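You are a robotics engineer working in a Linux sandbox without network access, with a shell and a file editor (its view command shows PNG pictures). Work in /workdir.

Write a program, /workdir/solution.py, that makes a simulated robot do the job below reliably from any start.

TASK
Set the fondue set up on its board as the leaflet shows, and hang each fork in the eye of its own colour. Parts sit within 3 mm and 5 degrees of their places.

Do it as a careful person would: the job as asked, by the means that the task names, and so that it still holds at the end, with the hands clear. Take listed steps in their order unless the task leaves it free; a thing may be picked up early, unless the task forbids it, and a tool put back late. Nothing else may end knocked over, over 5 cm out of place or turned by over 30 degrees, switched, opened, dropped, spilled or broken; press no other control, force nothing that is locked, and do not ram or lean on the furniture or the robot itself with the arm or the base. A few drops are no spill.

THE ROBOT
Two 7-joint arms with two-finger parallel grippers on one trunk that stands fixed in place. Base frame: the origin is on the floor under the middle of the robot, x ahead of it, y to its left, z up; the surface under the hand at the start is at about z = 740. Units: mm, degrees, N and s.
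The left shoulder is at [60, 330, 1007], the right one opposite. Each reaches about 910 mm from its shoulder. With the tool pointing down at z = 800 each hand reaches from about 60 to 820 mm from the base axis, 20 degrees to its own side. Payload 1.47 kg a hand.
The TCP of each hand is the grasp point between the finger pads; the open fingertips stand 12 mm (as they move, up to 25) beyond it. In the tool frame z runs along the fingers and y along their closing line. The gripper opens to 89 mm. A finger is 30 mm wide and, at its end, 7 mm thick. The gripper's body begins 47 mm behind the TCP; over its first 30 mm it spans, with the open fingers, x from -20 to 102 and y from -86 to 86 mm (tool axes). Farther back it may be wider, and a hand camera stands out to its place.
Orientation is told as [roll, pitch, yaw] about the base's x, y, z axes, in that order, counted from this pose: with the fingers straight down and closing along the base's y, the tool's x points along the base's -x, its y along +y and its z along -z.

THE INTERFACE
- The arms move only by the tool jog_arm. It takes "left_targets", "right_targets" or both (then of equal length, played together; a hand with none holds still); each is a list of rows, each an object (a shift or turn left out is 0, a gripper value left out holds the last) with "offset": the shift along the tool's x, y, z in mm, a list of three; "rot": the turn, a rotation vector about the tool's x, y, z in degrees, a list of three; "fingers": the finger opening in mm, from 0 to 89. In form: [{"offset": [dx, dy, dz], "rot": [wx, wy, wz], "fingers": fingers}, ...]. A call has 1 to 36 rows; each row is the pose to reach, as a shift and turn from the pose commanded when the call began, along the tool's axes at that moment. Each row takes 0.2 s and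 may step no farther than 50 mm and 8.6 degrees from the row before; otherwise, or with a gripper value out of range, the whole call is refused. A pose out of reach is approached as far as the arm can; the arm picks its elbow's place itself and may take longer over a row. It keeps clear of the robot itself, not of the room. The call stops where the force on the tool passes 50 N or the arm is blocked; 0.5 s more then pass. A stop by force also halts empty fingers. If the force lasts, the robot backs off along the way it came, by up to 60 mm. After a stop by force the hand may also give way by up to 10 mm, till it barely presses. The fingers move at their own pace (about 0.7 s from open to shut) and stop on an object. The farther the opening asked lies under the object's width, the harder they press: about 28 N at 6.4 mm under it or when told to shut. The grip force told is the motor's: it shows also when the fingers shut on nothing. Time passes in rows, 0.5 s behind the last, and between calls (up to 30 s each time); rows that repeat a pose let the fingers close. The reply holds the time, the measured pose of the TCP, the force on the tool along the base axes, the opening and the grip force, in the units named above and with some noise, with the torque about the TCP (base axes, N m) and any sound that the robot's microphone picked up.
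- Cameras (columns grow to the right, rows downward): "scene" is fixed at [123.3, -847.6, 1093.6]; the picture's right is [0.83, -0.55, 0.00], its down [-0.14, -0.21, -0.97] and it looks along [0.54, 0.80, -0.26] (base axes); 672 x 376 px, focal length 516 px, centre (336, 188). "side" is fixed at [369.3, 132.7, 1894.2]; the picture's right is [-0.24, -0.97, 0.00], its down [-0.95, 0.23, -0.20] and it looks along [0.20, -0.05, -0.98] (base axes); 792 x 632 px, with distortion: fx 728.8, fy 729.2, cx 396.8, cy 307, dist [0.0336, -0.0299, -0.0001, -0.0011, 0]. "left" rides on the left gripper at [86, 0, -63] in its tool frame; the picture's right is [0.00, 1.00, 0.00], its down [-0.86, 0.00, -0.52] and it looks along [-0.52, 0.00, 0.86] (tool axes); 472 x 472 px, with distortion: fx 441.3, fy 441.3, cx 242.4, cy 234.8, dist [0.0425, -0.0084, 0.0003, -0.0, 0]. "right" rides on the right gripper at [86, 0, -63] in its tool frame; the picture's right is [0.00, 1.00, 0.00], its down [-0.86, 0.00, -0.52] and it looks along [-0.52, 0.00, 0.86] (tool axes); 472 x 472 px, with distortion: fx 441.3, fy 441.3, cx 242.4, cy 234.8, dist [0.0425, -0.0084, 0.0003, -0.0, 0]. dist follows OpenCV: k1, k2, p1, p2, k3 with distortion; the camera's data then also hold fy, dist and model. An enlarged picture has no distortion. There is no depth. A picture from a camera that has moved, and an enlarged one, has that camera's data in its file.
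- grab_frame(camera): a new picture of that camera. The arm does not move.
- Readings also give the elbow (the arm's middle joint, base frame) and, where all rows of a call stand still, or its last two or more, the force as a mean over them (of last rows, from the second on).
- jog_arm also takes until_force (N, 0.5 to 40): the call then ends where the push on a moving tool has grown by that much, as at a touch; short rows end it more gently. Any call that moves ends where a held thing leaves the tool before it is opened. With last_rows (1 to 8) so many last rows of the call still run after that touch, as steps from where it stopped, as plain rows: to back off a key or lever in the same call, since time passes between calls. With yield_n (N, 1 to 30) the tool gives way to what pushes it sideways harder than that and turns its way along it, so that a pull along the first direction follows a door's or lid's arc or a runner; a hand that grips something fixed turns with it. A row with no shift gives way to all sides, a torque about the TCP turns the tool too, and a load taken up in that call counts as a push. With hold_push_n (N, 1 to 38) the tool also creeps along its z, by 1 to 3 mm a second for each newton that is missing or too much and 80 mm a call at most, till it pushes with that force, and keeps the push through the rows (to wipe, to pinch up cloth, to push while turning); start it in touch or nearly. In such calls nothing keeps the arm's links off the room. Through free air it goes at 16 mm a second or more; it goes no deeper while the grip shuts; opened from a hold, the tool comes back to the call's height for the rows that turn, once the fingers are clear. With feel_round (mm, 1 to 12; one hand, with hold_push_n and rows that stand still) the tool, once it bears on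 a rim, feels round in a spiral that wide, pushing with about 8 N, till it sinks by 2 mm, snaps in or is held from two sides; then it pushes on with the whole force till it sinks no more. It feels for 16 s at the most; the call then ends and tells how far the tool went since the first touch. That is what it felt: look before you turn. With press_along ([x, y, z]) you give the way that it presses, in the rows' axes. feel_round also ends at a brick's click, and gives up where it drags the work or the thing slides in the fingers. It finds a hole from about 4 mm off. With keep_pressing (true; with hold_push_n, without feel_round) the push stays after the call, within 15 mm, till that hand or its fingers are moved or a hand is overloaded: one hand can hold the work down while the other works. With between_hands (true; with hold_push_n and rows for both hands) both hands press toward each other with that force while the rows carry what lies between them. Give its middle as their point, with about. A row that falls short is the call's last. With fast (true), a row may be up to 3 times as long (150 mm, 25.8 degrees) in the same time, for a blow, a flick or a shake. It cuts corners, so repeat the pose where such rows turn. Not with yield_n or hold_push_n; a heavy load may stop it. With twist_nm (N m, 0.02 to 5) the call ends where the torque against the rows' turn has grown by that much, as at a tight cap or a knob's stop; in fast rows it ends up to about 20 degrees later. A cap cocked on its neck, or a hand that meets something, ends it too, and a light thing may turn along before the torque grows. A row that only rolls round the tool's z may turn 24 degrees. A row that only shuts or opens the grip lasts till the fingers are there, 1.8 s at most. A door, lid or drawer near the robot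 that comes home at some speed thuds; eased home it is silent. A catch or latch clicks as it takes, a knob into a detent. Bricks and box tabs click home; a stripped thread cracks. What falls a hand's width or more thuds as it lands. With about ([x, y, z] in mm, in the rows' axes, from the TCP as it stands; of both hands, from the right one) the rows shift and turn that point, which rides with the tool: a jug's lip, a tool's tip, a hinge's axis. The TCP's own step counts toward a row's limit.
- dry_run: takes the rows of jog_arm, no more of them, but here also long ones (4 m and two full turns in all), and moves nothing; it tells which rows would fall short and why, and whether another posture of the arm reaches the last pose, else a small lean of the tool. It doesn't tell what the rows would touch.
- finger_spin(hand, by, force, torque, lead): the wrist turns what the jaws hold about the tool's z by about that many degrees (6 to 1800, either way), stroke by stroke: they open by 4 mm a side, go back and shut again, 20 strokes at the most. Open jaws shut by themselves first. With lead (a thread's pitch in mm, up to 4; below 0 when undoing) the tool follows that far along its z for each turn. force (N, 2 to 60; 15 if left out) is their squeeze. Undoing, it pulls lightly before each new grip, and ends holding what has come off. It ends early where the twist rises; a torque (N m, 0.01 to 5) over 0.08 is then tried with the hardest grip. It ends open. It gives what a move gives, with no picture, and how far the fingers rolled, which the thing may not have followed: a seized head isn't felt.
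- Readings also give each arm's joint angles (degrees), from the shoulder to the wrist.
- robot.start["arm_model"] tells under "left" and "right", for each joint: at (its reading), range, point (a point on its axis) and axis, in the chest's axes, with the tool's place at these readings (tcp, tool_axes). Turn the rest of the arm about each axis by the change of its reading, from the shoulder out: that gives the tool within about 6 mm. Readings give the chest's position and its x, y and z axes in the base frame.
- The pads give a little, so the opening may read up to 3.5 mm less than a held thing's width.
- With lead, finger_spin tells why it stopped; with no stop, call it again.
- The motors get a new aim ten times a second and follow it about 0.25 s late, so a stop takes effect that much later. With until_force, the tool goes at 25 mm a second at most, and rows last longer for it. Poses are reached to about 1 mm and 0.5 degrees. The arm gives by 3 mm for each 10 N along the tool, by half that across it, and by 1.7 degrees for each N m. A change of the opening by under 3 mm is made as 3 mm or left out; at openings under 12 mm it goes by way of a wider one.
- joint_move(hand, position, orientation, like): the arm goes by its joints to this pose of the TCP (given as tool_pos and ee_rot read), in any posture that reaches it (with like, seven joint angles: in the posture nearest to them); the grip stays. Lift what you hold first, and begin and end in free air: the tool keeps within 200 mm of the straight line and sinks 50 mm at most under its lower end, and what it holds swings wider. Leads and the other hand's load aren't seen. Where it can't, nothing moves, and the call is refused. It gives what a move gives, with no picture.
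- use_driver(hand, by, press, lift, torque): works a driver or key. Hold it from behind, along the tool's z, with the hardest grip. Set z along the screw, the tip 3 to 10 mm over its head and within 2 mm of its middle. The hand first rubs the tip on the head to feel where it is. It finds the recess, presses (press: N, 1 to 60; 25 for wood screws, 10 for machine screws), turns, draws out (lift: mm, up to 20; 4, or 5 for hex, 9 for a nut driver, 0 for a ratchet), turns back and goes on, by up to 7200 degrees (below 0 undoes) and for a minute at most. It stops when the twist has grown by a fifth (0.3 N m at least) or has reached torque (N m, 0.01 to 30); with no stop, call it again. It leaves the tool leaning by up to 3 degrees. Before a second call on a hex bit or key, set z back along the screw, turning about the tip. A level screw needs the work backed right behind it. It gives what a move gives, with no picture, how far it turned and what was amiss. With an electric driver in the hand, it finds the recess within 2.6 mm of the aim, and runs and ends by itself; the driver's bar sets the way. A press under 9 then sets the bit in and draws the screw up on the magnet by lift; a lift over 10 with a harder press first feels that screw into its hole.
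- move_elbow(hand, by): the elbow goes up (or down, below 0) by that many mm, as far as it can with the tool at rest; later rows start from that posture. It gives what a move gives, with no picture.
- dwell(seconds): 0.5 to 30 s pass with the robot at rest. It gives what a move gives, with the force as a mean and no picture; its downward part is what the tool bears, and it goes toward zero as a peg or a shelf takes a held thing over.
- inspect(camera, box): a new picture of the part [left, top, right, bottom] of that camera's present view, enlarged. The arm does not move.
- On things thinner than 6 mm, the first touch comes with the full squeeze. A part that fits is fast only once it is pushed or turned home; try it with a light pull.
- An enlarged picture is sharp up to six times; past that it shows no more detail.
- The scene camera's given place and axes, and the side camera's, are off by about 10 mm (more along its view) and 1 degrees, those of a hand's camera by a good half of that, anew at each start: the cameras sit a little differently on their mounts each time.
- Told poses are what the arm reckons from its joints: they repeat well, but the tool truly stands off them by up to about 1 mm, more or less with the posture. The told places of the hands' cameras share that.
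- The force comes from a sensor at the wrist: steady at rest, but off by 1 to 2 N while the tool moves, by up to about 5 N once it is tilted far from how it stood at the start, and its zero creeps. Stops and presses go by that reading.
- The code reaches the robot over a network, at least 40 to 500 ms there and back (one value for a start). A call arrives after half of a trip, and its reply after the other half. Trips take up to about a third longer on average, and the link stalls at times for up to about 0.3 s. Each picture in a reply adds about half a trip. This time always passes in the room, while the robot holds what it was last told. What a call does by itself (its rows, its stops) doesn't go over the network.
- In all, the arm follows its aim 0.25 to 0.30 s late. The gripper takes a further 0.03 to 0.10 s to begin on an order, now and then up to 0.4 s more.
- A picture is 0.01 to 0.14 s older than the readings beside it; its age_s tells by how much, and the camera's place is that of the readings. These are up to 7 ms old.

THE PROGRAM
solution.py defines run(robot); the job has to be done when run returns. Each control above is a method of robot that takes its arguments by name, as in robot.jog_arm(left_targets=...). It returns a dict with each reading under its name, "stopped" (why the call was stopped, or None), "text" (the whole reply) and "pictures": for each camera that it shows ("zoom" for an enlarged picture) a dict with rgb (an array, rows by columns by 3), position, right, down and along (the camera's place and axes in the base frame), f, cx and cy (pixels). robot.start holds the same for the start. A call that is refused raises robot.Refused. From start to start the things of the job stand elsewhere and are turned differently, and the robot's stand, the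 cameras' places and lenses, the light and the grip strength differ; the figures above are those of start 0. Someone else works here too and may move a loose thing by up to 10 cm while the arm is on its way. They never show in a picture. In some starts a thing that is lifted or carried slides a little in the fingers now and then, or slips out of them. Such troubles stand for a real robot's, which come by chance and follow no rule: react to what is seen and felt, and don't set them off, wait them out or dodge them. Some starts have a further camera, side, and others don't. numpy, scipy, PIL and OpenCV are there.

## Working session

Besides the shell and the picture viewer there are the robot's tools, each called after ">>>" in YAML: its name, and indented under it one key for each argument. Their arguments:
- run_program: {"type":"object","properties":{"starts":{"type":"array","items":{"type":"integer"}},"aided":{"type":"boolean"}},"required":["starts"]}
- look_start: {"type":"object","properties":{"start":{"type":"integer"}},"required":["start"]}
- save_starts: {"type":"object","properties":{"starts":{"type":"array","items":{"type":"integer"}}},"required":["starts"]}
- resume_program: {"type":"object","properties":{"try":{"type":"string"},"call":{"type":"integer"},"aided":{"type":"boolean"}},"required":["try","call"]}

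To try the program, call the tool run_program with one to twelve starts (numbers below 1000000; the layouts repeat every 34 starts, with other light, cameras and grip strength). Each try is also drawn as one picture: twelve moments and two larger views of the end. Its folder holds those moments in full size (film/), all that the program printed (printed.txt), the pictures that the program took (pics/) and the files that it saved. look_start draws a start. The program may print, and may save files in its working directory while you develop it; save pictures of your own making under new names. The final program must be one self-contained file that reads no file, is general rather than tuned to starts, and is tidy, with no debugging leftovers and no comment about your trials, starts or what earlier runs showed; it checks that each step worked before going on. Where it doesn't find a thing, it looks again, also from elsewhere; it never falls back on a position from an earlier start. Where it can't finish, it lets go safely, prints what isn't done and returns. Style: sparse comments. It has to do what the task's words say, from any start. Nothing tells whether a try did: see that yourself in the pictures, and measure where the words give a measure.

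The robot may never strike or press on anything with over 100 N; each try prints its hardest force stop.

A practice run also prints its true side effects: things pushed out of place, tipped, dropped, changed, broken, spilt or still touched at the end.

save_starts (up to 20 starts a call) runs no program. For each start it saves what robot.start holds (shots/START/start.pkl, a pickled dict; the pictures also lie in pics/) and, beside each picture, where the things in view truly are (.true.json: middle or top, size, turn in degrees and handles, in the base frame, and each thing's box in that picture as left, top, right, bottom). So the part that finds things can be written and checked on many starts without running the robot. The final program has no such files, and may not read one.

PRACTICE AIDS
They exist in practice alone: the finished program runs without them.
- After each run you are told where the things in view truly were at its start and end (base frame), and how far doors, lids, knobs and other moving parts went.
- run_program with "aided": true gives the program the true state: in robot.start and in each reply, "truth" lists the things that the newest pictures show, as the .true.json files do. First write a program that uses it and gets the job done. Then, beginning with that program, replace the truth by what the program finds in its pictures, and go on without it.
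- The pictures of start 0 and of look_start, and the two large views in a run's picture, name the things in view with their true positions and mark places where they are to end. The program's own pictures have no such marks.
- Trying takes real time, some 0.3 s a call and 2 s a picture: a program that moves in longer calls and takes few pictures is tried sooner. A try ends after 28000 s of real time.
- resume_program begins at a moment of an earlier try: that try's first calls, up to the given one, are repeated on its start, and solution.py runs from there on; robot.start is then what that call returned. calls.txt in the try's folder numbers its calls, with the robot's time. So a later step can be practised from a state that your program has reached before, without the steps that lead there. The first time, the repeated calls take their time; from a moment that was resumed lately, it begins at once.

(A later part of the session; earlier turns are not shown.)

```bash
cd /workdir && cat src/c_vision.py src/d_shapes.py
```

```text
# ---------------------------------------------------------------- vision

CAMERA = shift(86, 0, -63) @ turn("y", -31.11) @ turn("z", 90)
UNSEEN = 0.3  # the score of an edge point that a picture does not show


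def ramp(values, zero, one):
    return np.clip((values - zero) / (one - zero), 0, 1)


def sample(image, pixels, mode=cv2.INTER_LINEAR):
    flat = np.float32(pixels).reshape(-1, 2)
    padded = np.resize(flat, (-(-len(flat) // 512) * 512 or 512, 2)).reshape(-1, 512, 2)
    values = cv2.remap(image, padded, None, mode, borderMode=cv2.BORDER_REPLICATE)
    return values.reshape(-1, *image.shape[2:])[:len(flat)].reshape(*pixels.shape[:-1], *image.shape[2:])


def circle(radius, z, count, x=0.0, y=0.0):
    angles = 2 * np.pi * (np.arange(count) + 0.5) / count
    return np.c_[x + radius * np.cos(angles), y + radius * np.sin(angles), np.full(count, z)]


def segment(a, b, count):
    return np.array(a) + np.subtract(b, a) * ((np.arange(count) + 0.5) / count)[:, None]


@dataclass
class Shape:
    """What a thing looks like, in its own frame."""

    rims: list = field(default_factory=list)  # (radius, z, x, y) of circles about z
    lines: list = field(default_factory=list)  # (from, to)
    tubes: list = field(default_factory=list)  # (inner, outer, low, high, x, y) of solids that hide things
    walls: list = field(default_factory=list)  # (radius, low, high, x, y) of round walls seen in profile
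    paint: list = field(default_factory=list)  # (colour, points); the first patch is centred, and leads a search
    reach: float = 0.0  # how far out the features lie that show its turn; 0 if it is round
    period: float = 360.0

    @cached_property
    def bare(self):
        """The same without the table round it."""
        return replace(self, paint=[patch for patch in self.paint if patch[0] != "table"])

    def joined(self, other, pose):
        """The edges of this shape with those of another that stands upright at the pose."""
        def at(middle):
            return apply(pose, [(*(middle or (0, 0)), 0)])[0, :2]

        up = pose[2, 3]
        return Shape(
            self.rims + [(radius, z + up, *at(middle)) for radius, z, *middle in other.rims],
            self.lines + [apply(pose, line) for line in other.lines],
            self.tubes + [(a, b, low + up, high + up, *at(middle)) for a, b, low, high, *middle in other.tubes],
            self.walls + [(radius, low + up, high + up, *at(middle)) for radius, low, high, *middle in other.walls],
            reach=self.reach)

    def hides(self, points, eye):
        hidden = np.zeros(len(points), bool)
        rays = eye - points
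        rise = np.where(np.abs(rays[:, 2]) < 1e-6, 1e-6, rays[:, 2])
        for inner, outer, low, high, *middle in self.tubes:
            ends = np.clip((np.array([[low + 0.3], [high - 0.3]]) - points[:, 2]) / rise, 0, 1)
            near, far = ends.min(0), ends.max(0)
            start, step = points[:, :2] - (middle or (0, 0)), rays[:, :2]
            closest = np.clip(-(start * step).sum(1) / ((step ** 2).sum(1) + 1e-9), near, far)
            radii = [length(start + step * share[:, None]) for share in (closest, near, far)]
            hidden |= (far > near) & (radii[0] < outer - 0.15) & (np.maximum(radii[1], radii[2]) > inner + 0.15)
        return hidden

    def outline(self, eye, spacing):
        """Points on the edges that are seen from the eye, and the edges' directions there."""
        lines, points, tangents = list(self.lines), [], []
        for radius, z, *middle in self.rims:
            count = int(np.clip(2 * np.pi * radius / spacing, 12, 120))
            points.append(circle(radius, z, count, *middle))
            tangents.append(np.cross((0, 0, 1), circle(1, 0, count)))
        for radius, low, high, *middle in self.walls:
            towards = eye[:2] - (middle or (0, 0))
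            if length(towards) > radius * 1.2:
                for side in (1, -1):
                    angle = np.arctan2(towards[1], towards[0]) + side * np.arccos(radius / length(towards))
                    x, y = np.add(middle or (0, 0), (radius * np.cos(angle), radius * np.sin(angle)))
                    lines.append(((x, y, low), (x, y, high)))
        for a, b in lines:
            way = np.subtract(b, a)
            seen = length(np.cross(way, unit(eye - a)))
            points.append(segment(a, b, int(np.clip(seen / spacing, 1, 30))))
            tangents.append(np.tile(unit(way), (len(points[-1]), 1)))
        points, tangents = np.vstack(points), np.vstack(tangents)
        visible = ~self.hides(points, eye)
        return points[visible], tangents[visible]


class View:
    """One picture of a hand's camera."""

    def __init__(self, picture, hand):
        axes = Rotation.from_matrix(np.transpose([picture[key] for key in ("right", "down", "along")]))
        self.hand, self.gap = hand, hand.gap
        self.tool = frame(hand.pose[:3, 3], axes.as_matrix() @ CAMERA[:3, :3].T)
        self.focus, self.centre = picture["f"], np.float32([picture["cx"], picture["cy"]]) - 0.5
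        self.distortion = picture.get("dist", (0, 0))[:2]
        self.rgb = np.float32(picture["rgb"]) / 255
        self.size = np.float32(self.rgb.shape[1::-1])
        self.lab = cv2.GaussianBlur(cv2.cvtColor(self.rgb, cv2.COLOR_RGB2Lab), (0, 0), 0.8)
        self.maps = {}

    @property
    def camera(self):
        return self.tool @ CAMERA @ self.hand.mount

    def pixels(self, points):
        """Pixels of points in the camera's frame."""
        flat = points[..., :2] / np.maximum(points[..., 2:], 1)
        square = np.minimum(flat[..., :1] ** 2 + flat[..., 1:] ** 2, 1)
        return flat * (self.focus * (1 + square * (self.distortion[0] + self.distortion[1] * square))) + self.centre

    def project(self, points):
        return self.pixels(apply(inverse(self.camera), points))

    def ground(self, pixels, z):
        rays = np.c_[(pixels - self.centre) / self.focus, np.ones(len(pixels))] @ self.camera[:3, :3].T
        return self.camera[:3, 3] + rays * (z - self.camera[2, 3]) / np.minimum(rays[:, 2:], -0.4)

    def grain(self, pose):
        """Millimetres to a pixel at this pose."""
        return length(pose[:3, 3] - self.camera[:3, 3]) / self.focus

    @property
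    def finger_depth(self):
        key = self.hand.mount.tobytes()
        if key not in self.maps:
            self.maps[key] = self.cast_fingers(CAMERA @ self.hand.mount)
        return self.maps[key]

    def cast_fingers(self, mount):
        grid = np.stack(np.meshgrid(*[np.arange(0, n, 2.0) for n in self.size]), -1)
        rays = np.dstack([(grid - self.centre) / self.focus, np.ones(grid.shape[:2])]) @ mount[:3, :3].T
        tip, half, depth = fingertip(self.gap), self.gap / 2, np.full(grid.shape[:2], 1e4, np.float32)
        for side, (thick, end) in itertools.product((1, -1), ((9, tip + 1), (15, tip - 12), (30, tip - 36))):
            corners = np.array([(-16, side * (half - 0.3), -50), (16.5, side * (half + thick), end)])
            hits = (corners[:, None, None] - mount[:3, 3]) / (rays + 1e-9)
            enter, leave = hits.min(0).max(-1), hits.max(0).min(-1)
            depth = np.where((enter < leave) & (enter < depth), np.float32(enter), depth)
        return cv2.erode(depth, np.ones((3, 3)))

    def shows(self, points, pixels):
        inside = (np.minimum(pixels, self.size - 1 - pixels).min(-1) > 3) & (points[..., 2] > 20)
        return inside & (points[..., 2] < sample(self.finger_depth, pixels / 2, cv2.INTER_NEAREST) + 1)

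    @cached_property
    def colours(self):
        rgb = cv2.GaussianBlur(self.rgb, (0, 0), 1) * self.hand.balance
        hue, purity, value = cv2.split(cv2.cvtColor(rgb, cv2.COLOR_RGB2HSV))
        value = value / np.percentile(value[:len(value) * 3 // 5], 60)

        def tint(middle, width, least, most=1.0):
            near = ramp(np.abs(wrap(hue - middle)), 1.4 * width, 0.8 * width) * ramp(value, 0.15, 0.3)
            return near * ramp(purity, least - 0.12, least + 0.05) * ramp(purity, most + 0.13, most)

        maps = {"red": tint(3, 12, 0.52), "yellow": tint(54, 10, 0.68), "green": tint(118, 24, 0.45),
                "blue": tint(216, 24, 0.3), "purple": tint(290, 35, 0.28), "wood": tint(28, 20, 0.33),
                "pale": tint(52, 15, 0.26, 0.55) * ramp(value, 0.5, 0.8), "table": tint(102, 32, 0.16, 0.4),
                "paper": ramp(purity, 0.3, 0.18) * ramp(value, 0.7, 0.95), "dark": ramp(value, 0.62, 0.42),
                "white": ramp(purity, 0.23, 0.16) * ramp(value, 0.85, 1.15)}
        maps["paper"] *= 1 - maps["table"]
        return {name: np.uint8(255 * values) for name, values in maps.items()}

    def edge_field(self, blur):
        """Edge directions as doubled angles, weighed by contrast."""
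        if blur not in self.maps:
            if blur:
                self.maps[blur] = cv2.GaussianBlur(self.edge_field(0), (0, 0), blur) * float(np.hypot(1, blur / 1.8))
            else:
                gx, gy = (cv2.Sobel(self.lab, -1, i, 1 - i, scale=1 / 8) for i in (1, 0))
                power = (gx * gx + gy * gy).sum(-1, keepdims=True) + 2.0 ** 2
                self.maps[0] = np.dstack([(gx * gx - gy * gy).sum(-1), 2 * (gx * gy).sum(-1)]) / power
        return self.maps[blur]

    def facing(self, shape, pose, spacing):
        """The shape's edge points that face this camera, in the shape's frame."""
        return shape.outline((inverse(pose) @ self.camera)[:3, 3], spacing * self.grain(pose))

    def outline(self, shape, pose, others=(), spacing=4.0):
        """The shape's edge points that this picture shows."""
        eye = self.camera[None, :3, 3]
        points, tangents = self.facing(shape, pose, spacing)
        seen = apply(inverse(self.camera) @ pose, points)
        keep = self.shows(seen, self.pixels(seen))
        for other, place in others:
            keep &= ~other.hides(apply(inverse(place) @ pose, points), apply(inverse(place), eye)[0])
        return points[keep], tangents[keep], keep.mean()

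    def normals(self, relative, points, tangents):
        seen = apply(relative, points)
        pixels = self.pixels(seen)
        along = unit(self.pixels(seen + 0.2 * tangents @ np.swapaxes(relative[..., :3, :3], -1, -2)) - pixels)
        return seen, pixels, along[..., ::-1] * np.float32((-1, 1))

    def edge_score(self, poses, points, tangents, step=0.0):
        """For each pose: how well the points lie on edges of their own direction, within about the step."""
        if not len(points):
            return np.zeros(len(poses))
        seen, pixels, normal = self.normals(np.float32(inverse(self.camera) @ poses), points, tangents)
        values = sample(self.edge_field(round(0.5 * step / self.grain(poses[len(poses) // 2]))), pixels)
        x, y = normal[..., 0], normal[..., 1]
        agree = np.minimum(values[..., 0] * (x * x - y * y) + values[..., 1] * 2 * x * y, 1)
        return np.where(self.shows(seen, pixels), agree, UNSEEN).mean(-1)

    def paint_scores(self, poses, paint):
        """For each pose and patch of paint: how many of its points have the colour, and how many are shown."""
        relative, hits, counts = np.float32(inverse(self.camera) @ poses), [], []
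        for colour, points in paint:
            seen = np.float32(apply(relative, points))
            pixels = self.pixels(seen)
            shown = self.shows(seen, pixels)
            values = sample(self.colours[colour.split()[-1]], pixels) / np.float32(255)
            hits.append(((1 - values if colour.startswith("not") else values) * shown).mean(-1))
            counts.append(shown.mean(-1))
        return np.array(hits), np.array(counts)

    def edge_points(self, relative, points, tangents, window):
        """Where the nearest strong edges cross the points' normals: pixels, normals and weights."""
        _, pixels, normal = self.normals(relative, points, tangents)
        steps = np.arange(-window - 1, window + 1.01, 0.5)
        profiles = sample(self.lab, pixels[:, None] + normal[:, None] * steps[:, None], cv2.INTER_CUBIC)
        slope, steps = length(profiles[:, 2:] - profiles[:, :-2]), steps[2:-2]
        before, here, after = slope[:, :-2], slope[:, 1:-1], slope[:, 2:]
        merit = np.sqrt(here) * ((here >= after) & (here > before)) * np.exp(-(steps / window) ** 2 * 1.5)
        pick = np.arange(len(points)), merit.argmax(1)
        bend = np.minimum(before[pick] - 2 * here[pick] + after[pick], -1e-6)
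        moves = steps[pick[1]] + np.clip(0.25 * (before[pick] - after[pick]) / bend, -0.5, 0.5)
        return pixels + normal * moves[:, None], normal, (merit[pick] > 0) * ramp(here[pick], 1, 6)


def paint_score(views, poses, shape):
    hits, counts = np.sum([view.paint_scores(poses, shape.paint) for view in views], 0)
    return (hits / np.maximum(counts, 0.6)).mean(0)


def adjust(views, shape, arrange, spread, others=(), windows=(4, 2.5, 1.5)):
    """Fits numbers to the edges. arrange(numbers) gives the shape's pose and a correction of the camera."""
    numbers, spread = np.zeros(len(spread)), np.maximum(spread, 1e-4)
    for window in windows:
        pose, correction = arrange(numbers)
        matches = []
        for view in views:
            points, tangents, _ = view.outline(shape, pose, others)
            if len(points):
                relative = inverse(view.camera @ correction) @ pose
                matches.append((view, points, *view.edge_points(relative, points, tangents, window)))
        if not matches:
            break

        def misses(trial):
            pose, correction = arrange(trial)
            return np.concatenate([((view.pixels(apply(inverse(view.camera @ correction) @ pose, points)) - goal)
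                                    * normal).sum(1) for view, points, goal, normal, _ in matches])

        weights = np.concatenate([match[-1] for match in matches])
        for _ in range(4):
            miss = misses(numbers)
            slopes = np.transpose([misses(numbers + 0.01 * axis) - miss for axis in np.eye(len(spread))]) / 0.01
            trust = 0.2 * weights / (1 + (miss / (0.3 * window)) ** 2)
            normal_matrix = slopes.T @ (slopes * trust[:, None]) + np.diag(spread ** -2.0)
            numbers = numbers - np.linalg.solve(normal_matrix, slopes.T @ (trust * miss) + numbers / spread ** 2)
    return numbers


@dataclass
class Sighting:
    pose: np.ndarray
    edges: float
    paint: float
    share: float

    @property
    def quality(self):
        return (self.edges + self.paint) / 2 * min(1, 0.4 + self.share)


def swings(pivot, pose, sixes):
    """The pose moved by each of the sixes, in the pivot's frame."""
    return pivot @ nudge(sixes) @ inverse(pivot) @ pose


def refine(views, shape, pose, spread, pivot, others=()):
    six = adjust(views, shape, lambda six: (swings(pivot, pose, six), np.eye(4)), spread, others)
    return swings(pivot, pose, six)


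def judge(view, shape, pose, others=()):
    points, tangents, share = view.outline(shape, pose, others)
    edges = view.edge_score(pose[None], points, tangents)[0]
    if not shape.paint:
        return Sighting(pose, edges, 1.0, share)
    hits, counts = view.paint_scores(pose[None], shape.paint)
    return Sighting(pose, edges, hits.sum() / max(counts.sum(), 0.5), share)


def track(view, shape, pose, span, spread, pivot=None, others=(), lever=None):
    """The best pose within the span of the given one, fitted as freely as the spread allows."""
    pivot = shift(*pose[:3, 3]) if pivot is None else pivot
    span = np.array(span, float)
    scale = np.r_[1, 1, 1, np.full(3, np.radians(1) * (lever or shape.reach or 1))]
    step = max(1.2 * view.grain(pose), (np.prod((2 * span * scale)[span > 0]) / 2500) ** (1 / max(1, (span > 0).sum())))
    while span.any():
        points, tangents, _ = view.outline(shape, pose, others)
        thin = max(1, len(points) // 90)
        counts = np.ceil(span * scale / step).astype(int)
        sixes = np.array(list(itertools.product(*[np.linspace(-s, s, 2 * n + 1) for s, n in zip(span, counts)])))
        poses = swings(pivot, pose, sixes)
        scores = view.edge_score(poses, points[::thin], tangents[::thin], step)
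        if shape.paint:
            scores = scores + 0.5 * paint_score([view], poses, shape)
        pose = poses[(scores - 0.03 * length(sixes / np.maximum(span, 1e-6))).argmax()]
        span, step = (span > 0) * 1.5 * step / scale * (step > 2.5 * view.grain(pose)), step / 3
    return judge(view, shape, refine([view], shape, pose, spread, pivot, others), others)


def level(shape, distance, angle, rise=0.0):
    return np.array([distance, distance, rise, 0, 0, angle if shape.reach else 0])


def search(view, shape, rest, count, taken=()):
    """Sightings of the shape anywhere outside the taken prisms; rest is how it would lie at x = y = 0."""
    height = apply(rest, shape.paint[0][1])[:, 2].mean()
    corners = view.ground(np.array([(0, 0), (0, 1), (1, 0), (1, 1)]) * view.size, height)[:, :2]
    low, high = corners.min(0), corners.max(0)
    step = max(2.0, np.sqrt(np.prod(high - low)) / 170)
    grid = np.stack(np.meshgrid(*[np.arange(a, b, step) for a, b in zip(low, high)]), -1).reshape(-1, 2)
    grid = grid[room_gaps(np.c_[grid, np.full(len(grid), rest[2, 3] + 5)], 0, taken) > 3]
    places = np.tile(np.eye(4), (len(grid), 1, 1))
    places[:, :2, 3] = grid
    places = places[view.paint_scores(places @ rest, shape.paint[:1])[0][0] > 0.3]
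    if not len(places):
        return []
    places = places[::len(places) // 6000 + 1]
    turns = np.array([turn("z", yaw) @ rest for yaw in np.arange(0, shape.period if shape.reach else 1, 12)])
    poses = (places[:, None] @ turns).reshape(-1, 4, 4)
    scores = np.concatenate([paint_score([view], poses[i:i + 8000], shape) for i in range(0, len(poses), 8000)])
    best = np.argsort(-scores)[:4000]
    points, tangents = shape.outline(apply(inverse(rest), [(0, 0, TABLE + 2000)])[0], 3.0)
    thin = max(1, len(points) // 60)
    poses = poses[best]
    scores = scores[best] + 0.7 * view.edge_score(poses, points[::thin], tangents[::thin], step)
    sightings = []
    while len(sightings) < count and scores.max() > 0.5:
        pose = poses[scores.argmax()]
        sightings.append(track(view, shape, pose, level(shape, 6, 8), level(shape, 5, 5)))
        alike = np.abs(poses[:, :3, :3] - pose[:3, :3]).max((1, 2)) < 0.7
        scores[(length(poses[:, :2, 3] - pose[:2, 3]) < 18) & alike] = 0
    return sightings


def locate(views, shape, pose, centre, rise, others):
    """Fits a pose to views from several sides, free in all ways; rise is how far up the first view's ray it may be."""
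    random, pivot = np.random.default_rng(0), shift(z=centre)
    ray = (views[0].camera - pose @ pivot)[:3, 3]
    poses = np.tile(pose, (9000, 1, 1))
    poses[:, :3, 3] += np.outer(rise * (random.exponential(size=len(poses)) - 0.3), ray / ray[2])
    for step, swing in ((7, 24), (5, 12), (3, 6), (1.5, 3)):
        sixes = random.normal(size=(len(poses), 6)) * np.repeat((step, swing), 3) * random.random((len(poses), 1))
        poses = poses @ pivot @ nudge(sixes) @ inverse(pivot)
        scores = 0.7 * paint_score(views, poses, shape) - np.maximum(0, TABLE + 3 - (poses @ pivot)[:, 2, 3]) / 20
        for view in views:
            points, tangents = view.facing(shape, pose, 5)
            thin = max(1, len(points) // 45)
            scores += view.edge_score(poses, points[::thin], tangents[::thin], step) / len(views)
        poses = np.repeat(poses[np.argsort(-scores)[:20]], 150, 0)
        pose = poses[0]
    return refine(views, shape, pose, (3, 3, 3, 3, 3, 3), pose @ pivot, others)


def agreement(views, shape, pose, others=()):
    """How well all the pictures together bear out the shape at this pose."""
    outlines = [(view, *view.outline(shape, pose, others)) for view in views]
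    shown = [(view.edge_score(pose[None], points, tangents, 3)[0], len(points), share)
             for view, points, tangents, share in outlines if share > 0.3]
    if not shown:
        return 0.0
    edges, weights, shares = np.transpose(shown)
    paint = paint_score(views, pose[None], shape)[0]
    return Sighting(pose, np.average(edges, weights=weights), paint, shares.sum()).quality


def best_painted(views, shape, poses):
    scores = np.concatenate([paint_score(views, poses[i:i + 8000], shape) for i in range(0, len(poses), 8000)])
    return poses[scores.argmax()], scores.max()


def viewpoint(target, attitude, distance):
    """The pose of a tool with this attitude that has the target in plain view of its camera."""
    return frame(target, attitude[:3, :3]) @ frame(-apply(CAMERA, [(0, -0.1 * distance, distance)])[0])


def white_balance(view):
    """Gains that give the table, which fills most of the view, its usual green."""
    middle = np.median(view.rgb[:280].reshape(-1, 3), 0)
    return np.float32(np.clip(np.array([0.86, 1, 0.72]) * middle[1] / middle, 0.8, 1.25))


def calibrate(views, shape, poses, guess):
    """The correction of the camera's mount and the shape's pose that agree with all views; also the misfit."""
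    spread = np.array([8, 8, 8, 0.8, 0.8, 0.8, 20, 20, 3])
    points = [view.outline(shape, pose, spacing=12)[0] for view, pose in zip(views, poses)]
    goals = [view.project(apply(pose, own)) for view, pose, own in zip(views, poses, points)]

    def arrange(numbers):
        return guess @ standing(numbers[6], numbers[7], 0, numbers[8]), nudge(numbers[:6])

    def misses(numbers):
        pose, correction = arrange(numbers)
        return np.concatenate([view.pixels(apply(inverse(view.camera @ correction) @ pose, own)) - goal
                               for view, own, goal in zip(views, points, goals)]).ravel()

    rough = least_squares(lambda x: np.r_[0.1 * misses(x), x / spread], np.zeros(9), diff_step=1e-3).x
    fine = adjust(views, shape, lambda x: arrange(rough + x), spread, windows=(4, 3, 2, 1.5, 1.5))
    return (*arrange(rough + fine), np.sqrt(np.mean(misses(rough) ** 2)))


# ---------------------------------------------------------------- the set

def spot(angle, radius, x=0.0):
    return x + radius * np.cos(np.radians(angle)), radius * np.sin(np.radians(angle))


def discs(z, *radii, count=8, at=(0, 0)):
    return np.vstack([circle(radius, z, count, *at) for radius in radii])


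def polygon(corners):
    return list(zip(corners, np.roll(corners, 1, 0)))


# The board's frame lies on the table under the fork tree; x points away from the stove, y to the back.
STOVE_X = -162.0
BOARD_TOP = 20.0
SOCKETS = [spot(angle, 62, STOVE_X) for angle in (90, 210, 330)]
EYES = {colour: spot(60 * i, 36) for i, colour in enumerate(("red", "yellow", "green", "blue", "white", "purple"))}
EYE_TOP = 145.0
LUGS = [spot(angle, 62) for angle in (90, 210, 330)]
RACK = 21.0  # the height of the forks' axes as they are laid out

BOARD = Shape(
    rims=[(34.3, 25, STOVE_X, 0), (30, 26, STOVE_X, 0)]
    + [(radius, 38, *at) for at in SOCKETS for radius in (11, 7.3)]
    + [(radius, EYE_TOP, *at) for at in EYES.values() for radius in (11.1, 5.2)],
    lines=polygon([(55, 85, 19), (55, -85, 19), (-255, -85, 19), (-255, 85, 19)]),
    tubes=[(0, 11, 20, 38, *at) for at in SOCKETS] + [(0, 11, 131, EYE_TOP, *at) for at in EYES.values()]
    + [(0, 26, 133, 143), (0, 6, 20, 133)],
    paint=[("dark", discs(EYE_TOP, 6, count=5))]
    + [(colour, discs(EYE_TOP, 8, count=5, at=at)) for colour, at in EYES.items()],
    reach=60)
BOWL = Shape(
    rims=[(29, 26), (26, 26), (29, 1)], tubes=[(25, 29, 0, 26), (0, 29, 0, 3)], walls=[(29, 1, 25)],
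    paint=[("not table", discs(24, 6, 24)), ("wood", discs(24, 8, 20)), ("table", discs(8, 38, count=12))])
TIN = Shape(
    rims=[(23.5, 32), (20.4, 32), (23.5, 1)], tubes=[(0, 23.5, 0, 32)], walls=[(23.5, 1, 31)],
    paint=[("not table", discs(31, 6, 18)), ("blue", discs(28, 4, 12)), ("table", discs(10, 34, count=12))])
COVER = Shape(
    rims=[(28, 14), (13.7, 14), (29, 0.2)], tubes=[(13, 28.6, 0, 14)], walls=[(29, 1, 13)],
    paint=[("not table", discs(14, 17, 26)), ("wood", discs(14, 16.5, 26)), ("not wood", discs(7, 4)),
           ("table", discs(5, 37, count=12))])
SNUFFER = Shape(
    rims=[(18.2, 9), (18.9, 6), (6.1, 24), (7.9, 22)], tubes=[(0, 18.7, 6, 8.8), (0, 7.8, 8, 22.3)],
    walls=[(7.9, 10, 22)],
    paint=[("dark", discs(20, 2, 6)), ("not table", discs(8, 14)), ("table", discs(3, 27, count=12))])
LEG = Shape(
    rims=[(2.5, 80), (4, 78.3), (4, 70), (5.8, 70), (5.9, 1.2)], tubes=[(0, 5.8, 0, 70), (0, 3.9, 70, 78.3)],
    walls=[(5.9, 3, 69), (4, 71, 78)], paint=[("dark", segment((0, 0, 5), (0, 0, 55), 5))])
LEG_LYING = replace(LEG, reach=60, paint=[
    ("dark", segment((0, 0, 30), (0, 0, 40), 3)), ("dark", segment((0, 0, 0), (0, 0, 68), 8)),
    ("not dark", np.vstack([segment((0, y, -10), (0, y, 80), 5) for y in (14, -14)] + [(0, 0, -9), (0, 0, 86)]))])
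PIN = Shape(rims=[(2.5, 80)], walls=[(4, 71, 78)])
LEG_IN_BLOCK = Shape(
    rims=[(4, 78.3), (5.8, 70), (6.1, 20)], tubes=LEG.tubes, walls=[(5.9, 22, 69)],
    paint=[("dark", discs(45, 3)), ("dark", discs(27, 3)), ("not dark", discs(80, 1, count=4)),
           ("not dark", discs(45, 13, count=12)), ("pale", discs(21, 15, count=12))])
RING = Shape(
    rims=[(54, 8), (54, 0), (43.9, 8), (40.5, 4), (40.5, 0)]
    + [(radius, z, *at) for at in LUGS for radius in (11.5, 4.9) for z in (0, 8)],
    tubes=[(44, 53.8, 0, 8.4), (40.7, 53.8, -0.4, 4.2)] + [(5.1, 11.3, -0.4, 8.4, *at) for at in LUGS],
    paint=[("dark", discs(8, 48, count=16)), ("dark", np.vstack([discs(8, 8, count=5, at=at) for at in LUGS])),
           ("not dark", discs(6, 30, 64, count=12))],
    reach=62, period=120)
SLAT = Shape(paint=[(colour, np.vstack([segment((-34, y, 0), (34, y, 0), 8) for y in (side, -side)]))
                    for colour, side in (("pale", 13), ("not pale", 23))])
POT = Shape(
    rims=[(66.1, 66), (62.3, 68.5), (60, 19)], tubes=[(0, 59.3, 21, 66), (0, 65, 62, 66)]
    + [(0, 9.4 + (x - 70) / 28, 49, 67, x, 0) for x in range(70, 120, 6)],
    lines=[((70, side * 9.5, 58), (124, side * 11.5, 58)) for side in (1, -1)],
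    paint=[("not table", discs(66, 25, 56)), ("table", discs(40, 88, count=12)),
           ("red", np.vstack([segment((75, y, 62), (120, y, 62), 5) for y in (5, -5)]))],
    reach=100)
GUARD = Shape(
    rims=[(68.1, 11.2), (39.5, 26), (36, 26)], tubes=[(36.3, 39.3, 10, 26), (36.3, 67.8, 10, 12)],
    paint=[("not table", discs(12, 46, 62)), ("table", discs(2, 78, count=12)), ("not wood", discs(12, 54))])


def fork_shape(colour):
    """Origin in the middle of the handle, z towards the handle's end, the tines side by side along y."""
    def octagon(width, z):
        return circle(width / 2 / np.cos(np.pi / 8), z, 8)

    head = [(0, y, z) for y, z in ((3.3, -129), (3, -150))]
    return Shape(
        lines=polygon(octagon(11, 35)) + polygon(octagon(13, 34)) + polygon(octagon(13, -34))
        + list(zip(octagon(13, 34), octagon(13, -34))) + [head, np.multiply(head, (1, -1, 1))],
        tubes=[(0, 6.6, -34, 34.3)], walls=[(1.8, -124, -35)],
        paint=[(colour, segment((0, 0, -7), (0, 0, 7), 3)), (colour, segment((0, 0, -34), (0, 0, 34), 6)),
               (f"not {colour}", np.vstack([segment((0, y, -36), (0, y, 36), 4) for y in (14, -14)]))],
        reach=70)


SHAFT = Shape(walls=[(1.8, -110, -37)])
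TABLE_EDGE = Shape(paint=[(colour, segment((x, -500, 0), (x, 500, 0), 30))
                          for colour, x in (("table", 8), ("table", 25), ("not table", -8), ("not table", -25))])
LEAFLET_LEAN = np.tan(np.radians(30))
LEAFLET = Shape(paint=[
    ("table", segment((-14, -200, 0), (-14, 200, 0), 16)),
    ("paper", segment((5, -205, 7), (5, 205, 7), 16)),
    ("paper", np.vstack([segment((0, y, 0), (100 * LEAFLET_LEAN, y, 100), 5) for y in (204, -204)])),
    ("table", np.vstack([segment((-10, y, 0), (30, y, 0), 4) for y in (235, -235)]))])
```

```bash
cd /workdir && cat src/e_things.py; cat dev/hook.py; cat dev/vt.py
```

```text
# ---------------------------------------------------------------- grips and things

LYING = turn("y", -90)


def pinch(bearing, tilt, low, top, width):
    """A grip across a part's z axis; the pads bear on it between the heights low and top."""
    angle = np.radians(tilt)
    back = np.clip(0.4 * (top - low) / np.tan(max(angle, 0.01)), 7, 15 * np.cos(angle))
    return turn("z", bearing) @ shift(-back, 0, low) @ pointing(0, tilt) @ shift(15, 0, -fingertip(width))


def round_grips(low, top, width, tilts):
    return [(0.35 * tilt, pinch(bearing, tilt, low, top, width)) for bearing in range(-180, 180, 15) for tilt in tilts]


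def ring_grips():
    depths = [(0, -9, 0), (4, -9, 12), (9, -9, 24), (8, 0.8, 0)]
    return [(cost, turn("z", lug + angle) @ shift(46.2) @ pinch(bearing, tilt, low, 7, 15))
            for lug in (90, 210, 330) for angle in (45, 60, 75) for bearing in (90, -90) for cost, low, tilt in depths]


def pot_grips():
    return [(0.45 * abs(tilt - 12) + 0.03 * abs(angle - 180) + 8 * (-100 < wrap(angle) * np.sign(bearing) < 0),
             turn("z", angle) @ shift(63.5, 0, 68) @ turn("y", 10) @ pinch(bearing, tilt, -24 - tilt / 5, 0, 6))
            for angle in range(45, 316, 15) for bearing in (90, -90) for tilt in (0, 15, 30)]


def end_grips(height, depths, tilts):
    """Grips on a rod that lies with its x axis up; the camera looks along it, past its upper end."""
    return [(abs(tilt - tilts[0]) + 2 * (depths[0] - depth),
             shift(-depth, 0, height) @ pointing(180, tilt) @ shift(-15, 0, -fingertip(12)))
            for tilt in tilts for depth in depths]


def cross_grips(heights, depths):
    """Grips from above on a lying rod."""
    return [(0.3 * tilt + 3 * i + 2 * (depths[0] - depth),
             shift(z=height) @ inverse(LYING) @ pinch(bearing, tilt, -depth, 6, 12))
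            for i, height in enumerate(heights) for depth in depths for bearing in (0, 180) for tilt in (0, 15, 30, 45)]


@dataclass
class Rod:
    """What more there is to a long thing, which may lie and then has to be stood up."""

    middle: float  # of its thick part
    tail: Shape  # tells one end from the other
    end_grips: list
    cross_grips: list


@dataclass(eq=False)
class Kind:
    shape: Shape
    radius: float
    extent: tuple  # along its z axis
    width: float  # between the pads
    opening: float
    engage: float  # how deep it goes into its place
    grips: list  # (cost, pose of the tool) while it stands
    rests: list  # (pose at x = y = 0, looks) for each way in which it may lie; the first is how it is laid out
    weight: float = 0.5
    period: float = 0.0  # the turn that brings it into the same place again; 0 if any will do
    rod: Rod = None

    @property
    def hangs(self):
        return self.extent[0] < 0

    @property
    def sweep(self):
        return 126 if self.shape is POT else self.radius

    @property
    def centre(self):
        return self.rod.middle if self.rod else 0.7 * self.extent[1]

    def lies(self, pose):
        return bool(self.rod) and lean_of(pose) > 40

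    def middle(self, pose):
        return apply(pose, [(30 * (self.shape is POT), 0, self.centre)])[0]

    def viewpoint(self, pose, tool):
        view = viewpoint(self.middle(pose), tool, 200 + self.sweep * 0.8)
        return at_height(view, max(view[2, 3], TABLE + 170, tool[2, 3] + 60))

    def axis(self, pose, count):
        return apply(pose, np.outer(np.linspace(*self.extent, count), (0, 0, 1)))

    def prisms(self, pose, lower=0.0):
        a, b = self.axis(pose, 2)
        top = max(a[2], b[2]) + self.radius * np.sin(np.radians(lean_of(pose))) - lower
        prisms = [rod(a, b, self.radius, top)]
        if self.shape is POT:
            prisms.append(rod(*apply(pose, [(75, 0, 58), (115, 0, 58)]), 12, top + lower))
        return prisms


@dataclass(eq=False)
class Thing:
    name: str
    kind: Kind
    place: np.ndarray  # in the board's frame
    pose: np.ndarray = None  # while it is loose and in sight
    looks: Shape = None  # as it lies there
    sits: np.ndarray = None  # in the board's frame, once it is in place
    holder: list = field(default_factory=list)
    misses: list = field(default_factory=list)  # (hand, grip) of the tries that did not get hold of it
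    placings: int = 0


def fondue_set(board):
    """The things in the leaflet's order; of like things, the far ones come first."""
    def far_first(at):
        return -apply(board, [(*at, 0)])[0, :2] @ (1, 0.5)

    def stove(z, yaw=0):
        return standing(STOVE_X, 0, z, yaw)

    def rests(shape, height=0.0, pose=np.eye(4)):
        """On the table and on the board."""
        return [(shift(z=TABLE + height) @ pose, shape), (shift(z=TABLE + BOARD_TOP + height) @ pose, shape.bare)]

    def fork(shape):
        ends = end_grips(29.5, (10.8, 8, 5.3, 4), (60, 64, 56, 68, 52))
        grips = [(cost, turn("z", yaw) @ grip) for yaw in range(0, 360, 15) for cost, grip in ends[::4]]
        return Kind(shape, 6.5, (-150, 35), 12.5, 22, 115, grips,
                    [(shift(z=TABLE + RACK) @ LYING, shape)] + rests(shape, 6.5, LYING),
                    rod=Rod(0, SHAFT, ends, cross_grips((-15, 5, 22), (8, 5.3, 4))))

    bowl = Kind(BOWL, 29, (0, 26), 57, 74, 6, round_grips(9, 25, 58, (0, 12, 24, 36)), rests(BOWL))
    tin = Kind(TIN, 23.5, (0, 32), 46.5, 62, 23, round_grips(24.5, 31.5, 47, (0, 10, 20, 30)), rests(TIN))
    cover = Kind(COVER, 29, (0, 14), 57, 74, 10, round_grips(2.5, 13, 58, (0, 12, 24, 33)), rests(COVER))
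    snuffer = Kind(SNUFFER, 19, (0, 24), 15.5, 32, 6, round_grips(10, 23, 16, (0, 12, 24, 36, 46)), rests(SNUFFER))
    leg = Kind(LEG, 6, (0, 80), 11.5, 28, 18, round_grips(46, 70, 12, (12, 24, 36, 48, 57)),
               [(shift(z=TABLE + 5), LEG_IN_BLOCK)] + rests(LEG_LYING, 6, LYING @ shift(z=-35)) + rests(LEG),
               rod=Rod(35, PIN, end_grips(62, (4.8, 3.5), (52, 48, 56, 60, 44)), cross_grips((35, 20, 55), (4.8, 3.5))))
    ring = Kind(RING, 74, (0, 8), 14.5, 27, 10, ring_grips(), rests(RING, 12)[:1] + rests(RING), 1, 120)
    pot = Kind(POT, 66, (0, 69), 7.5, 26, 10, pot_grips(), rests(POT), 4.5, 360)
    guard = Kind(GUARD, 68, (0, 26), 78, 89, 10, round_grips(13.5, 25, 79, (0, 10, 20, 30)), rests(GUARD), 1)
    forks = {colour: fork(fork_shape(colour)) for colour in EYES}
    return [Thing("burner bowl", bowl, stove(20)), Thing("fuel tin", tin, stove(24)),
            Thing("burner cover", cover, stove(46)), Thing("snuffer", snuffer, stove(54)),
            *[Thing(f"leg {i + 1}", leg, shift(*at, 20)) for i, at in enumerate(sorted(SOCKETS, key=far_first))],
            Thing("stove ring", ring, stove(90)), Thing("pot", pot, stove(90, -90)),
            Thing("splash guard", guard, stove(149)),
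            *[Thing(f"{colour} fork", forks[colour], shift(*EYES[colour], EYE_TOP + 35))
              for colour in sorted(EYES, key=lambda colour: far_first(EYES[colour]))]]


# ---- dev logging
import pickle as _pk, time as _time, traceback as _tb
np.set_printoptions(precision=1,suppress=True,linewidth=190)
class _Log:
    def __init__(s, r): s.r=r; s.start=r.start; s.Refused=r.Refused; s.log=[]; s.last=dict(r.start); s.truth=r.start.get('truth') or []; s.tag='survey'; s.n=0; s.hand='left'; s.p0=0; s.f=open('out.txt','w')
    def say(s,*a,loud=False):
        t=' '.join(str(x) for x in a); print('[%d %.0fs]'%(s.n,s.last['time_s']),t,file=s.f,flush=True)
        if loud: print('[%d]'%s.n,t[:150])
    def __getattr__(s, n):
        def f(**k):
            s.n+=1
            o=getattr(s.r,n)(**k)
            s.last.update({a:b for a,b in o.items() if a not in('pictures','truth')})
            if o.get('truth') is not None: s.truth=o['truth']
            for c,p in (o.get('pictures') or {}).items():
                s.log.append(dict(tag=s.tag,call=s.n,hand=k.get('camera'),pic={a:b for a,b in p.items() if a!='rgb'},read={a:b for a,b in s.last.items() if a not in('pictures','truth','text','arm_model')},truth=o.get('truth'),extra=dict(EXTRA)))
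            if o.get('stopped') and 'changed by as much' not in o['stopped']: s.say('   [stopped]',o['stopped'][:75],'moved',(np.array(o[s.hand+'_tool_pos'])-s.p0).round(),'gap',o[s.hand+'_finger_gap'],loud=True)
            t=o.get('text') or ''
            if 'sound' in t or 'hear' in t: s.say('   [sound]',[l for l in t.split('\n') if 'sound' in l or 'hear' in l],loud=True)
            return o
        return f
EXTRA={}; _R=None; _S=[]; _J=None
_TN={'snuffer':'burner snuffer','pot':'fondue pot'}
def _tp(t):
    c=np.array(t['centre']); z=t['foot_top_z'][0]; n=t['name']
    if n=='stove ring': return standing(c[0],c[1],c[2]-4,t['yaw'])@shift(0,-9.7)
    if n=='fondue pot': return standing(c[0],c[1],z,t['yaw']-90)@shift(-30)
    if 'fork' in n: return shift(*c) if t['foot_top_z'][1]-z>100 else standing(*c,t['yaw']+90)@shift(-57.5)
    if 'board' in n: return standing(c[0],c[1],z,t['yaw'])@shift(100)
    return standing(c[0],c[1],z,0)
def _err(name,pose):
    n=_TN.get(name,'stove leg' if 'leg' in name else name.replace(' fork',' fondue fork')); T=[_tp(t) for t in _R.truth if t['name']==n]
    if not T or pose is None: return ''
    T=min(T,key=lambda T:offset(T,pose)); return 'err%s'%(pose-T)[:3,3]
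_track=track
def track(*a,**k): s=_track(*a,**k); _S.append(s); return s
def _sc(): t=' '.join('%.2f/%.2f'%(s.edges,s.paint) for s in _S[-6:]); _S.clear(); return t
def _wrap(cls,name,after=None,before=None):
    old=getattr(cls,name)
    def f(self,*a,**k):
        if before: before(self,*a,**k)
        try: r=old(self,*a,**k)
        except Setback as e:
            if not hasattr(e,'told'): e.told=1; _R.say('  SETBACK',_R.tag,'in',name+':',str(e)[:45] if 'left the tool' not in str(e) else 'slip',_sc(),loud=True)
            raise
        if after: after(self,r,*a,**k)
        return r
    setattr(cls,name,f)
def _tag(t,**ex): _R.tag=t; EXTRA.clear(); EXTRA.update(ex,mounts={h.name:(h.mount,h.balance) for h in _J.hands},board=_J.board,leaflet=_J.leaflet,things={t.name:(t.pose,t.sits) for t in _J.things})
def _nm(t): return t.name.replace(' ','_')
_wrap(Room,'calibrate',lambda s,r,h:_R.say('mount',h.name,as_six(h.mount),_err('fondue board',s.board),_sc()),lambda s,h:_tag('board'))
_wrap(Room,'find_board',lambda s,r,v:_R.say('board found',s.board[:3,3],'%.1f'%yaw_of(s.board),_err('fondue board',s.board),_sc()))
_wrap(Room,'survey',lambda s,r:_R.say('brink',[h.brink for h in s.hands],'leaflet',s.leaflet[:2,3],'missing',[t.name for t in s.things if t.pose is None],_sc()[:0]))
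_wrap(Room,'find',lambda s,r,t,h:_R.say('  found',t.name,'sits' if t.sits is not None else t.pose[:3,3],_err(t.name,t.pose),_sc()[:0],loud=True),lambda s,t,h:_tag('find '+_nm(t)))
_wrap(Room,'confirm',lambda s,r,v,t,sp:_R.say('  confirm',_sc(),_err(t.name,t.pose)))
_wrap(Room,'verify',lambda s,r,v,t,p:_R.say('  verify',t.name,r,_sc(),'BAD %s lean %.1f'%((inverse(s.board@t.place)@t.pose)[:3,3],lean_of(t.pose)) if t.pose is not None else t.sits is not None and (t.sits-t.place)[:3,3],_err(t.name,s.pose_of(t)),loud=t.sits is None))
_wrap(Job,'pick',lambda s,r,p,t:(_R.say('  picked gap',p.hand.gap,'force',_R.last[p.hand.name+'_finger_force']),setattr(_R,'hand',p.hand.name),setattr(_R,'p0',p.hand.pose[:3,3])),lambda s,p,t:(_tag('look '+_nm(t),grip=p.choice[0]),_R.say(t.name,p.hand.name,'tilt %.0f margin %.0f'%(180-lean_of(t.pose@p.choice[0]),p.margin))))
_wrap(Job,'sight',lambda s,r,h,t,held,b=None:_R.say('  sight',_sc(),'held moved',as_six(inverse(held)@r[0]),'SLID' if length(as_six(inverse(held)@r[0]))>4 else '','board',(r[1]@t.place-s.board@t.place)[:2,3],'%.1f'%wrap(yaw_of(r[1])-yaw_of(s.board)),_err('fondue board',r[1])),lambda s,h,t,held,b=None:_tag(('sight ' if b is None else 'hover ')+_nm(t),held=held))
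_wrap(Job,'lower',lambda s,r,h,k,tool:_R.say('  lower' if r<6 else '  lower %s HIGH'%_R.tag,'%.1f'%r,h.force,loud=r>=6))
_wrap(Job,'let_go',None,lambda s,h,t,p:_tag('after '+_nm(t),pose=p))
_wrap(Job,'set_down',lambda s,r,h,t,p,held:_R.say('  set down',t.name,p[:3,3],loud=True))
for _n in ('transfer','deliver','withdraw','refind_board'): _wrap(Job,_n)
_init=Job.__init__
def _i(s,r):
    global _J; _init(s,r); _J=s
Job.__init__=_i
_run=run
def run(robot):
    global _R; _R=_Log(robot)
    try: _run(_R)
    finally: _pk.dump(_R.log,open('log.pkl','wb'))
import sys,time; sys.path[:0]=['/workdir/dev']
from lg import *
exec(''.join(open('/workdir/src/'+f).read() for f in ('a_base.py','b_arm.py','c_vision.py','d_shapes.py','e_things.py','f_job.py')))
np.set_printoptions(precision=2,suppress=True,linewidth=190)
class FH:
    def __init__(s,n): s.name=n; s.mount=np.eye(4); s.balance=np.ones(3,np.float32)
def views(run,want=None):
    L=load(run); H={n:FH(n) for n in('left','right')}; V=[]
    for l in L:
        if want and not any(w in l['tag'] for w in want): continue
        h=H[l['hand']]; r=l['read']; h.gap=r[h.name+'_finger_gap']; h.pose=frame(r[h.name+'_tool_pos'])
        v=View(l['pic'],h); v.tag=l['tag']; v.l=l; V.append(v)
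    return V,H
FORK={c:fork_shape(c) for c in EYES}
SH={'fondue board':BOARD,'burner bowl':BOWL,'fuel tin':TIN,'burner cover':COVER,'burner snuffer':SNUFFER,'stove leg':LEG,'stove ring':RING,'fondue pot':POT,'splash guard':GUARD,**{c+' fondue fork':FORK[c] for c in EYES}}
NM=dict(bowl='burner bowl',tin='fuel tin',cover='burner cover',snuffer='burner snuffer',leg='stove leg',ring='stove ring',pot='fondue pot',guard='splash guard',**{c:c+' fondue fork' for c in EYES})
LIE=turn('y',-90); OLDFORK=shift(-57.5)@LIE
def tpose(t):
    c=np.array(t['centre']); z=t['foot_top_z'][0]; n=t['name']
    if n=='stove ring': return standing(c[0],c[1],c[2]-4,t['yaw'])@shift(0,-9.7)
    if n=='fondue pot': return standing(c[0],c[1],z,t['yaw']-90)@shift(-30)
    if 'fork' in n: return standing(*c,t['yaw']+90)@OLDFORK
    if 'board' in n: return standing(c[0],c[1],z,t['yaw'])@shift(100)
    return standing(c[0],c[1],z,0)
def draw(v,shape,pose,sc=1,im=None,col=(255,0,255),others=(),gamma=1):
    if im is None: im=cv2.resize((v.rgb[...,::-1]**gamma*255).astype(np.uint8),None,fx=sc,fy=sc,interpolation=cv2.INTER_CUBIC)
    P=v.outline(shape,pose,others,6)[0]
    for u in (v.project(apply(pose,P))+.5)*sc-.5:
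        cv2.circle(im,(int(u[0]*16),int(u[1]*16)),10,col,-1,cv2.LINE_AA,4)
    return im
RUNS=['/workdir/runs/011_start%d'%i for i in (2,3,4,6,8,22)]+['/workdir/runs/009_start30']
def tr(v,name): return [tpose(t) for t in v.l['truth'] if t['name']==name]
def calib(V,H,verbose=False):
    for n,h in H.items():
        S=[v for v in V if v.hand is h and v.tag=='survey']; h.balance=white_balance(S[0])
        B=[v for v in V if v.hand is h and v.tag=='board']+[S[2],S[3]]; T=tr(B[0],'fondue board')[0]
        B=[v for v in B if tr(v,'fondue board') and offset(tr(v,'fondue board')[0],T)<2]
        ss=[track(v,BOARD,T,level(BOARD,18,3,12),(10,10,10,1,1,3)) for v in B]
        keep=[i for i,s in enumerate(ss) if s.share>.3 and s.edges>.35]
        if not keep: continue
        flat=standing(*ss[keep[0]].pose[:3,3],yaw_of(ss[keep[0]].pose))
        poses=[ss[i].pose for i in keep]
        pose,corr,mis=calibrate([B[i] for i in keep],BOARD,poses,at_height(flat,TABLE)); h.mount=corr
        if verbose: print(n,len(keep),'mount',as_six(corr),'mis %.2f'%mis,'err',as_six(inverse(T@shift(-100))@pose@shift(-100))[[0,1,5]],[(round(float(s.edges),2),round(float(s.share),2)) for s in ss],np.array([judge(B[i],BOARD,pose).edges for i in keep]))
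import functools,pickle,os
def ready(r,*want):
    V,H=views(r,want); f='/workdir/dev/cal_%s.pkl'%os.path.basename(r)
    if os.path.exists(f):
        for n,(m,b) in pickle.load(open(f,'rb')).items(): H[n].mount,H[n].balance=m,b
    else:
        V2,H2=views(r,('survey','board')); calib(V2,H2)
        for n in H: H[n].mount,H[n].balance=H2[n].mount,H2[n].balance
        pickle.dump({n:(h.mount,h.balance) for n,h in H.items()},open(f,'wb'))
    return V
def crop(v,shape,pose,size=400,gamma=.7,others=(),pad=1.15):
    P=v.project(apply(pose,v.outline(shape,pose,others,3)[0])); lo,hi=P.min(0),P.max(0); c=(lo+hi)/2; w=(hi-lo).max()*pad+8; sc=size/w
    M=np.array([[sc,0,size/2-sc*c[0]],[0,sc,size/2-sc*c[1]]]); im=cv2.warpAffine((v.rgb[...,::-1]**gamma*255).astype(np.uint8),M,(size,size),flags=cv2.INTER_CUBIC)
    for u in v.project(apply(pose,v.outline(shape,pose,others,9/sc)[0]))@M[:,:2].T+M[:,2]:
        cv2.circle(im,(int(u[0]*16),int(u[1]*16)),14,(255,0,255) ,-1,cv2.LINE_AA,4)
    return im
def label(im,t): cv2.putText(im,t,(4,14),0,.45,(0,255,255),1,cv2.LINE_AA); return im
def logged(r,*want):
    """views of a run of the real program, with its own calibration"""
    V,H=views(r,want)
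    last=load_last(r)
    for n,(m,b) in last['mounts'].items(): H[n].mount,H[n].balance=m,b
    return V
def load_last(r): return pickle.load(open(rundir(r)+'/log.pkl','rb'))[-1]['extra']
def state(v):
    e=v.l['extra']; J=Job.__new__(Job); J.surveyed=True; J.parked=set(); J.board=e['board']; J.leaflet=e['leaflet']; J.things=fondue_set(J.board)
    for t in J.things: t.pose,t.sits=e['things'][t.name]
    return J,{t.name.replace(' ','_'):t for t in J.things}
```

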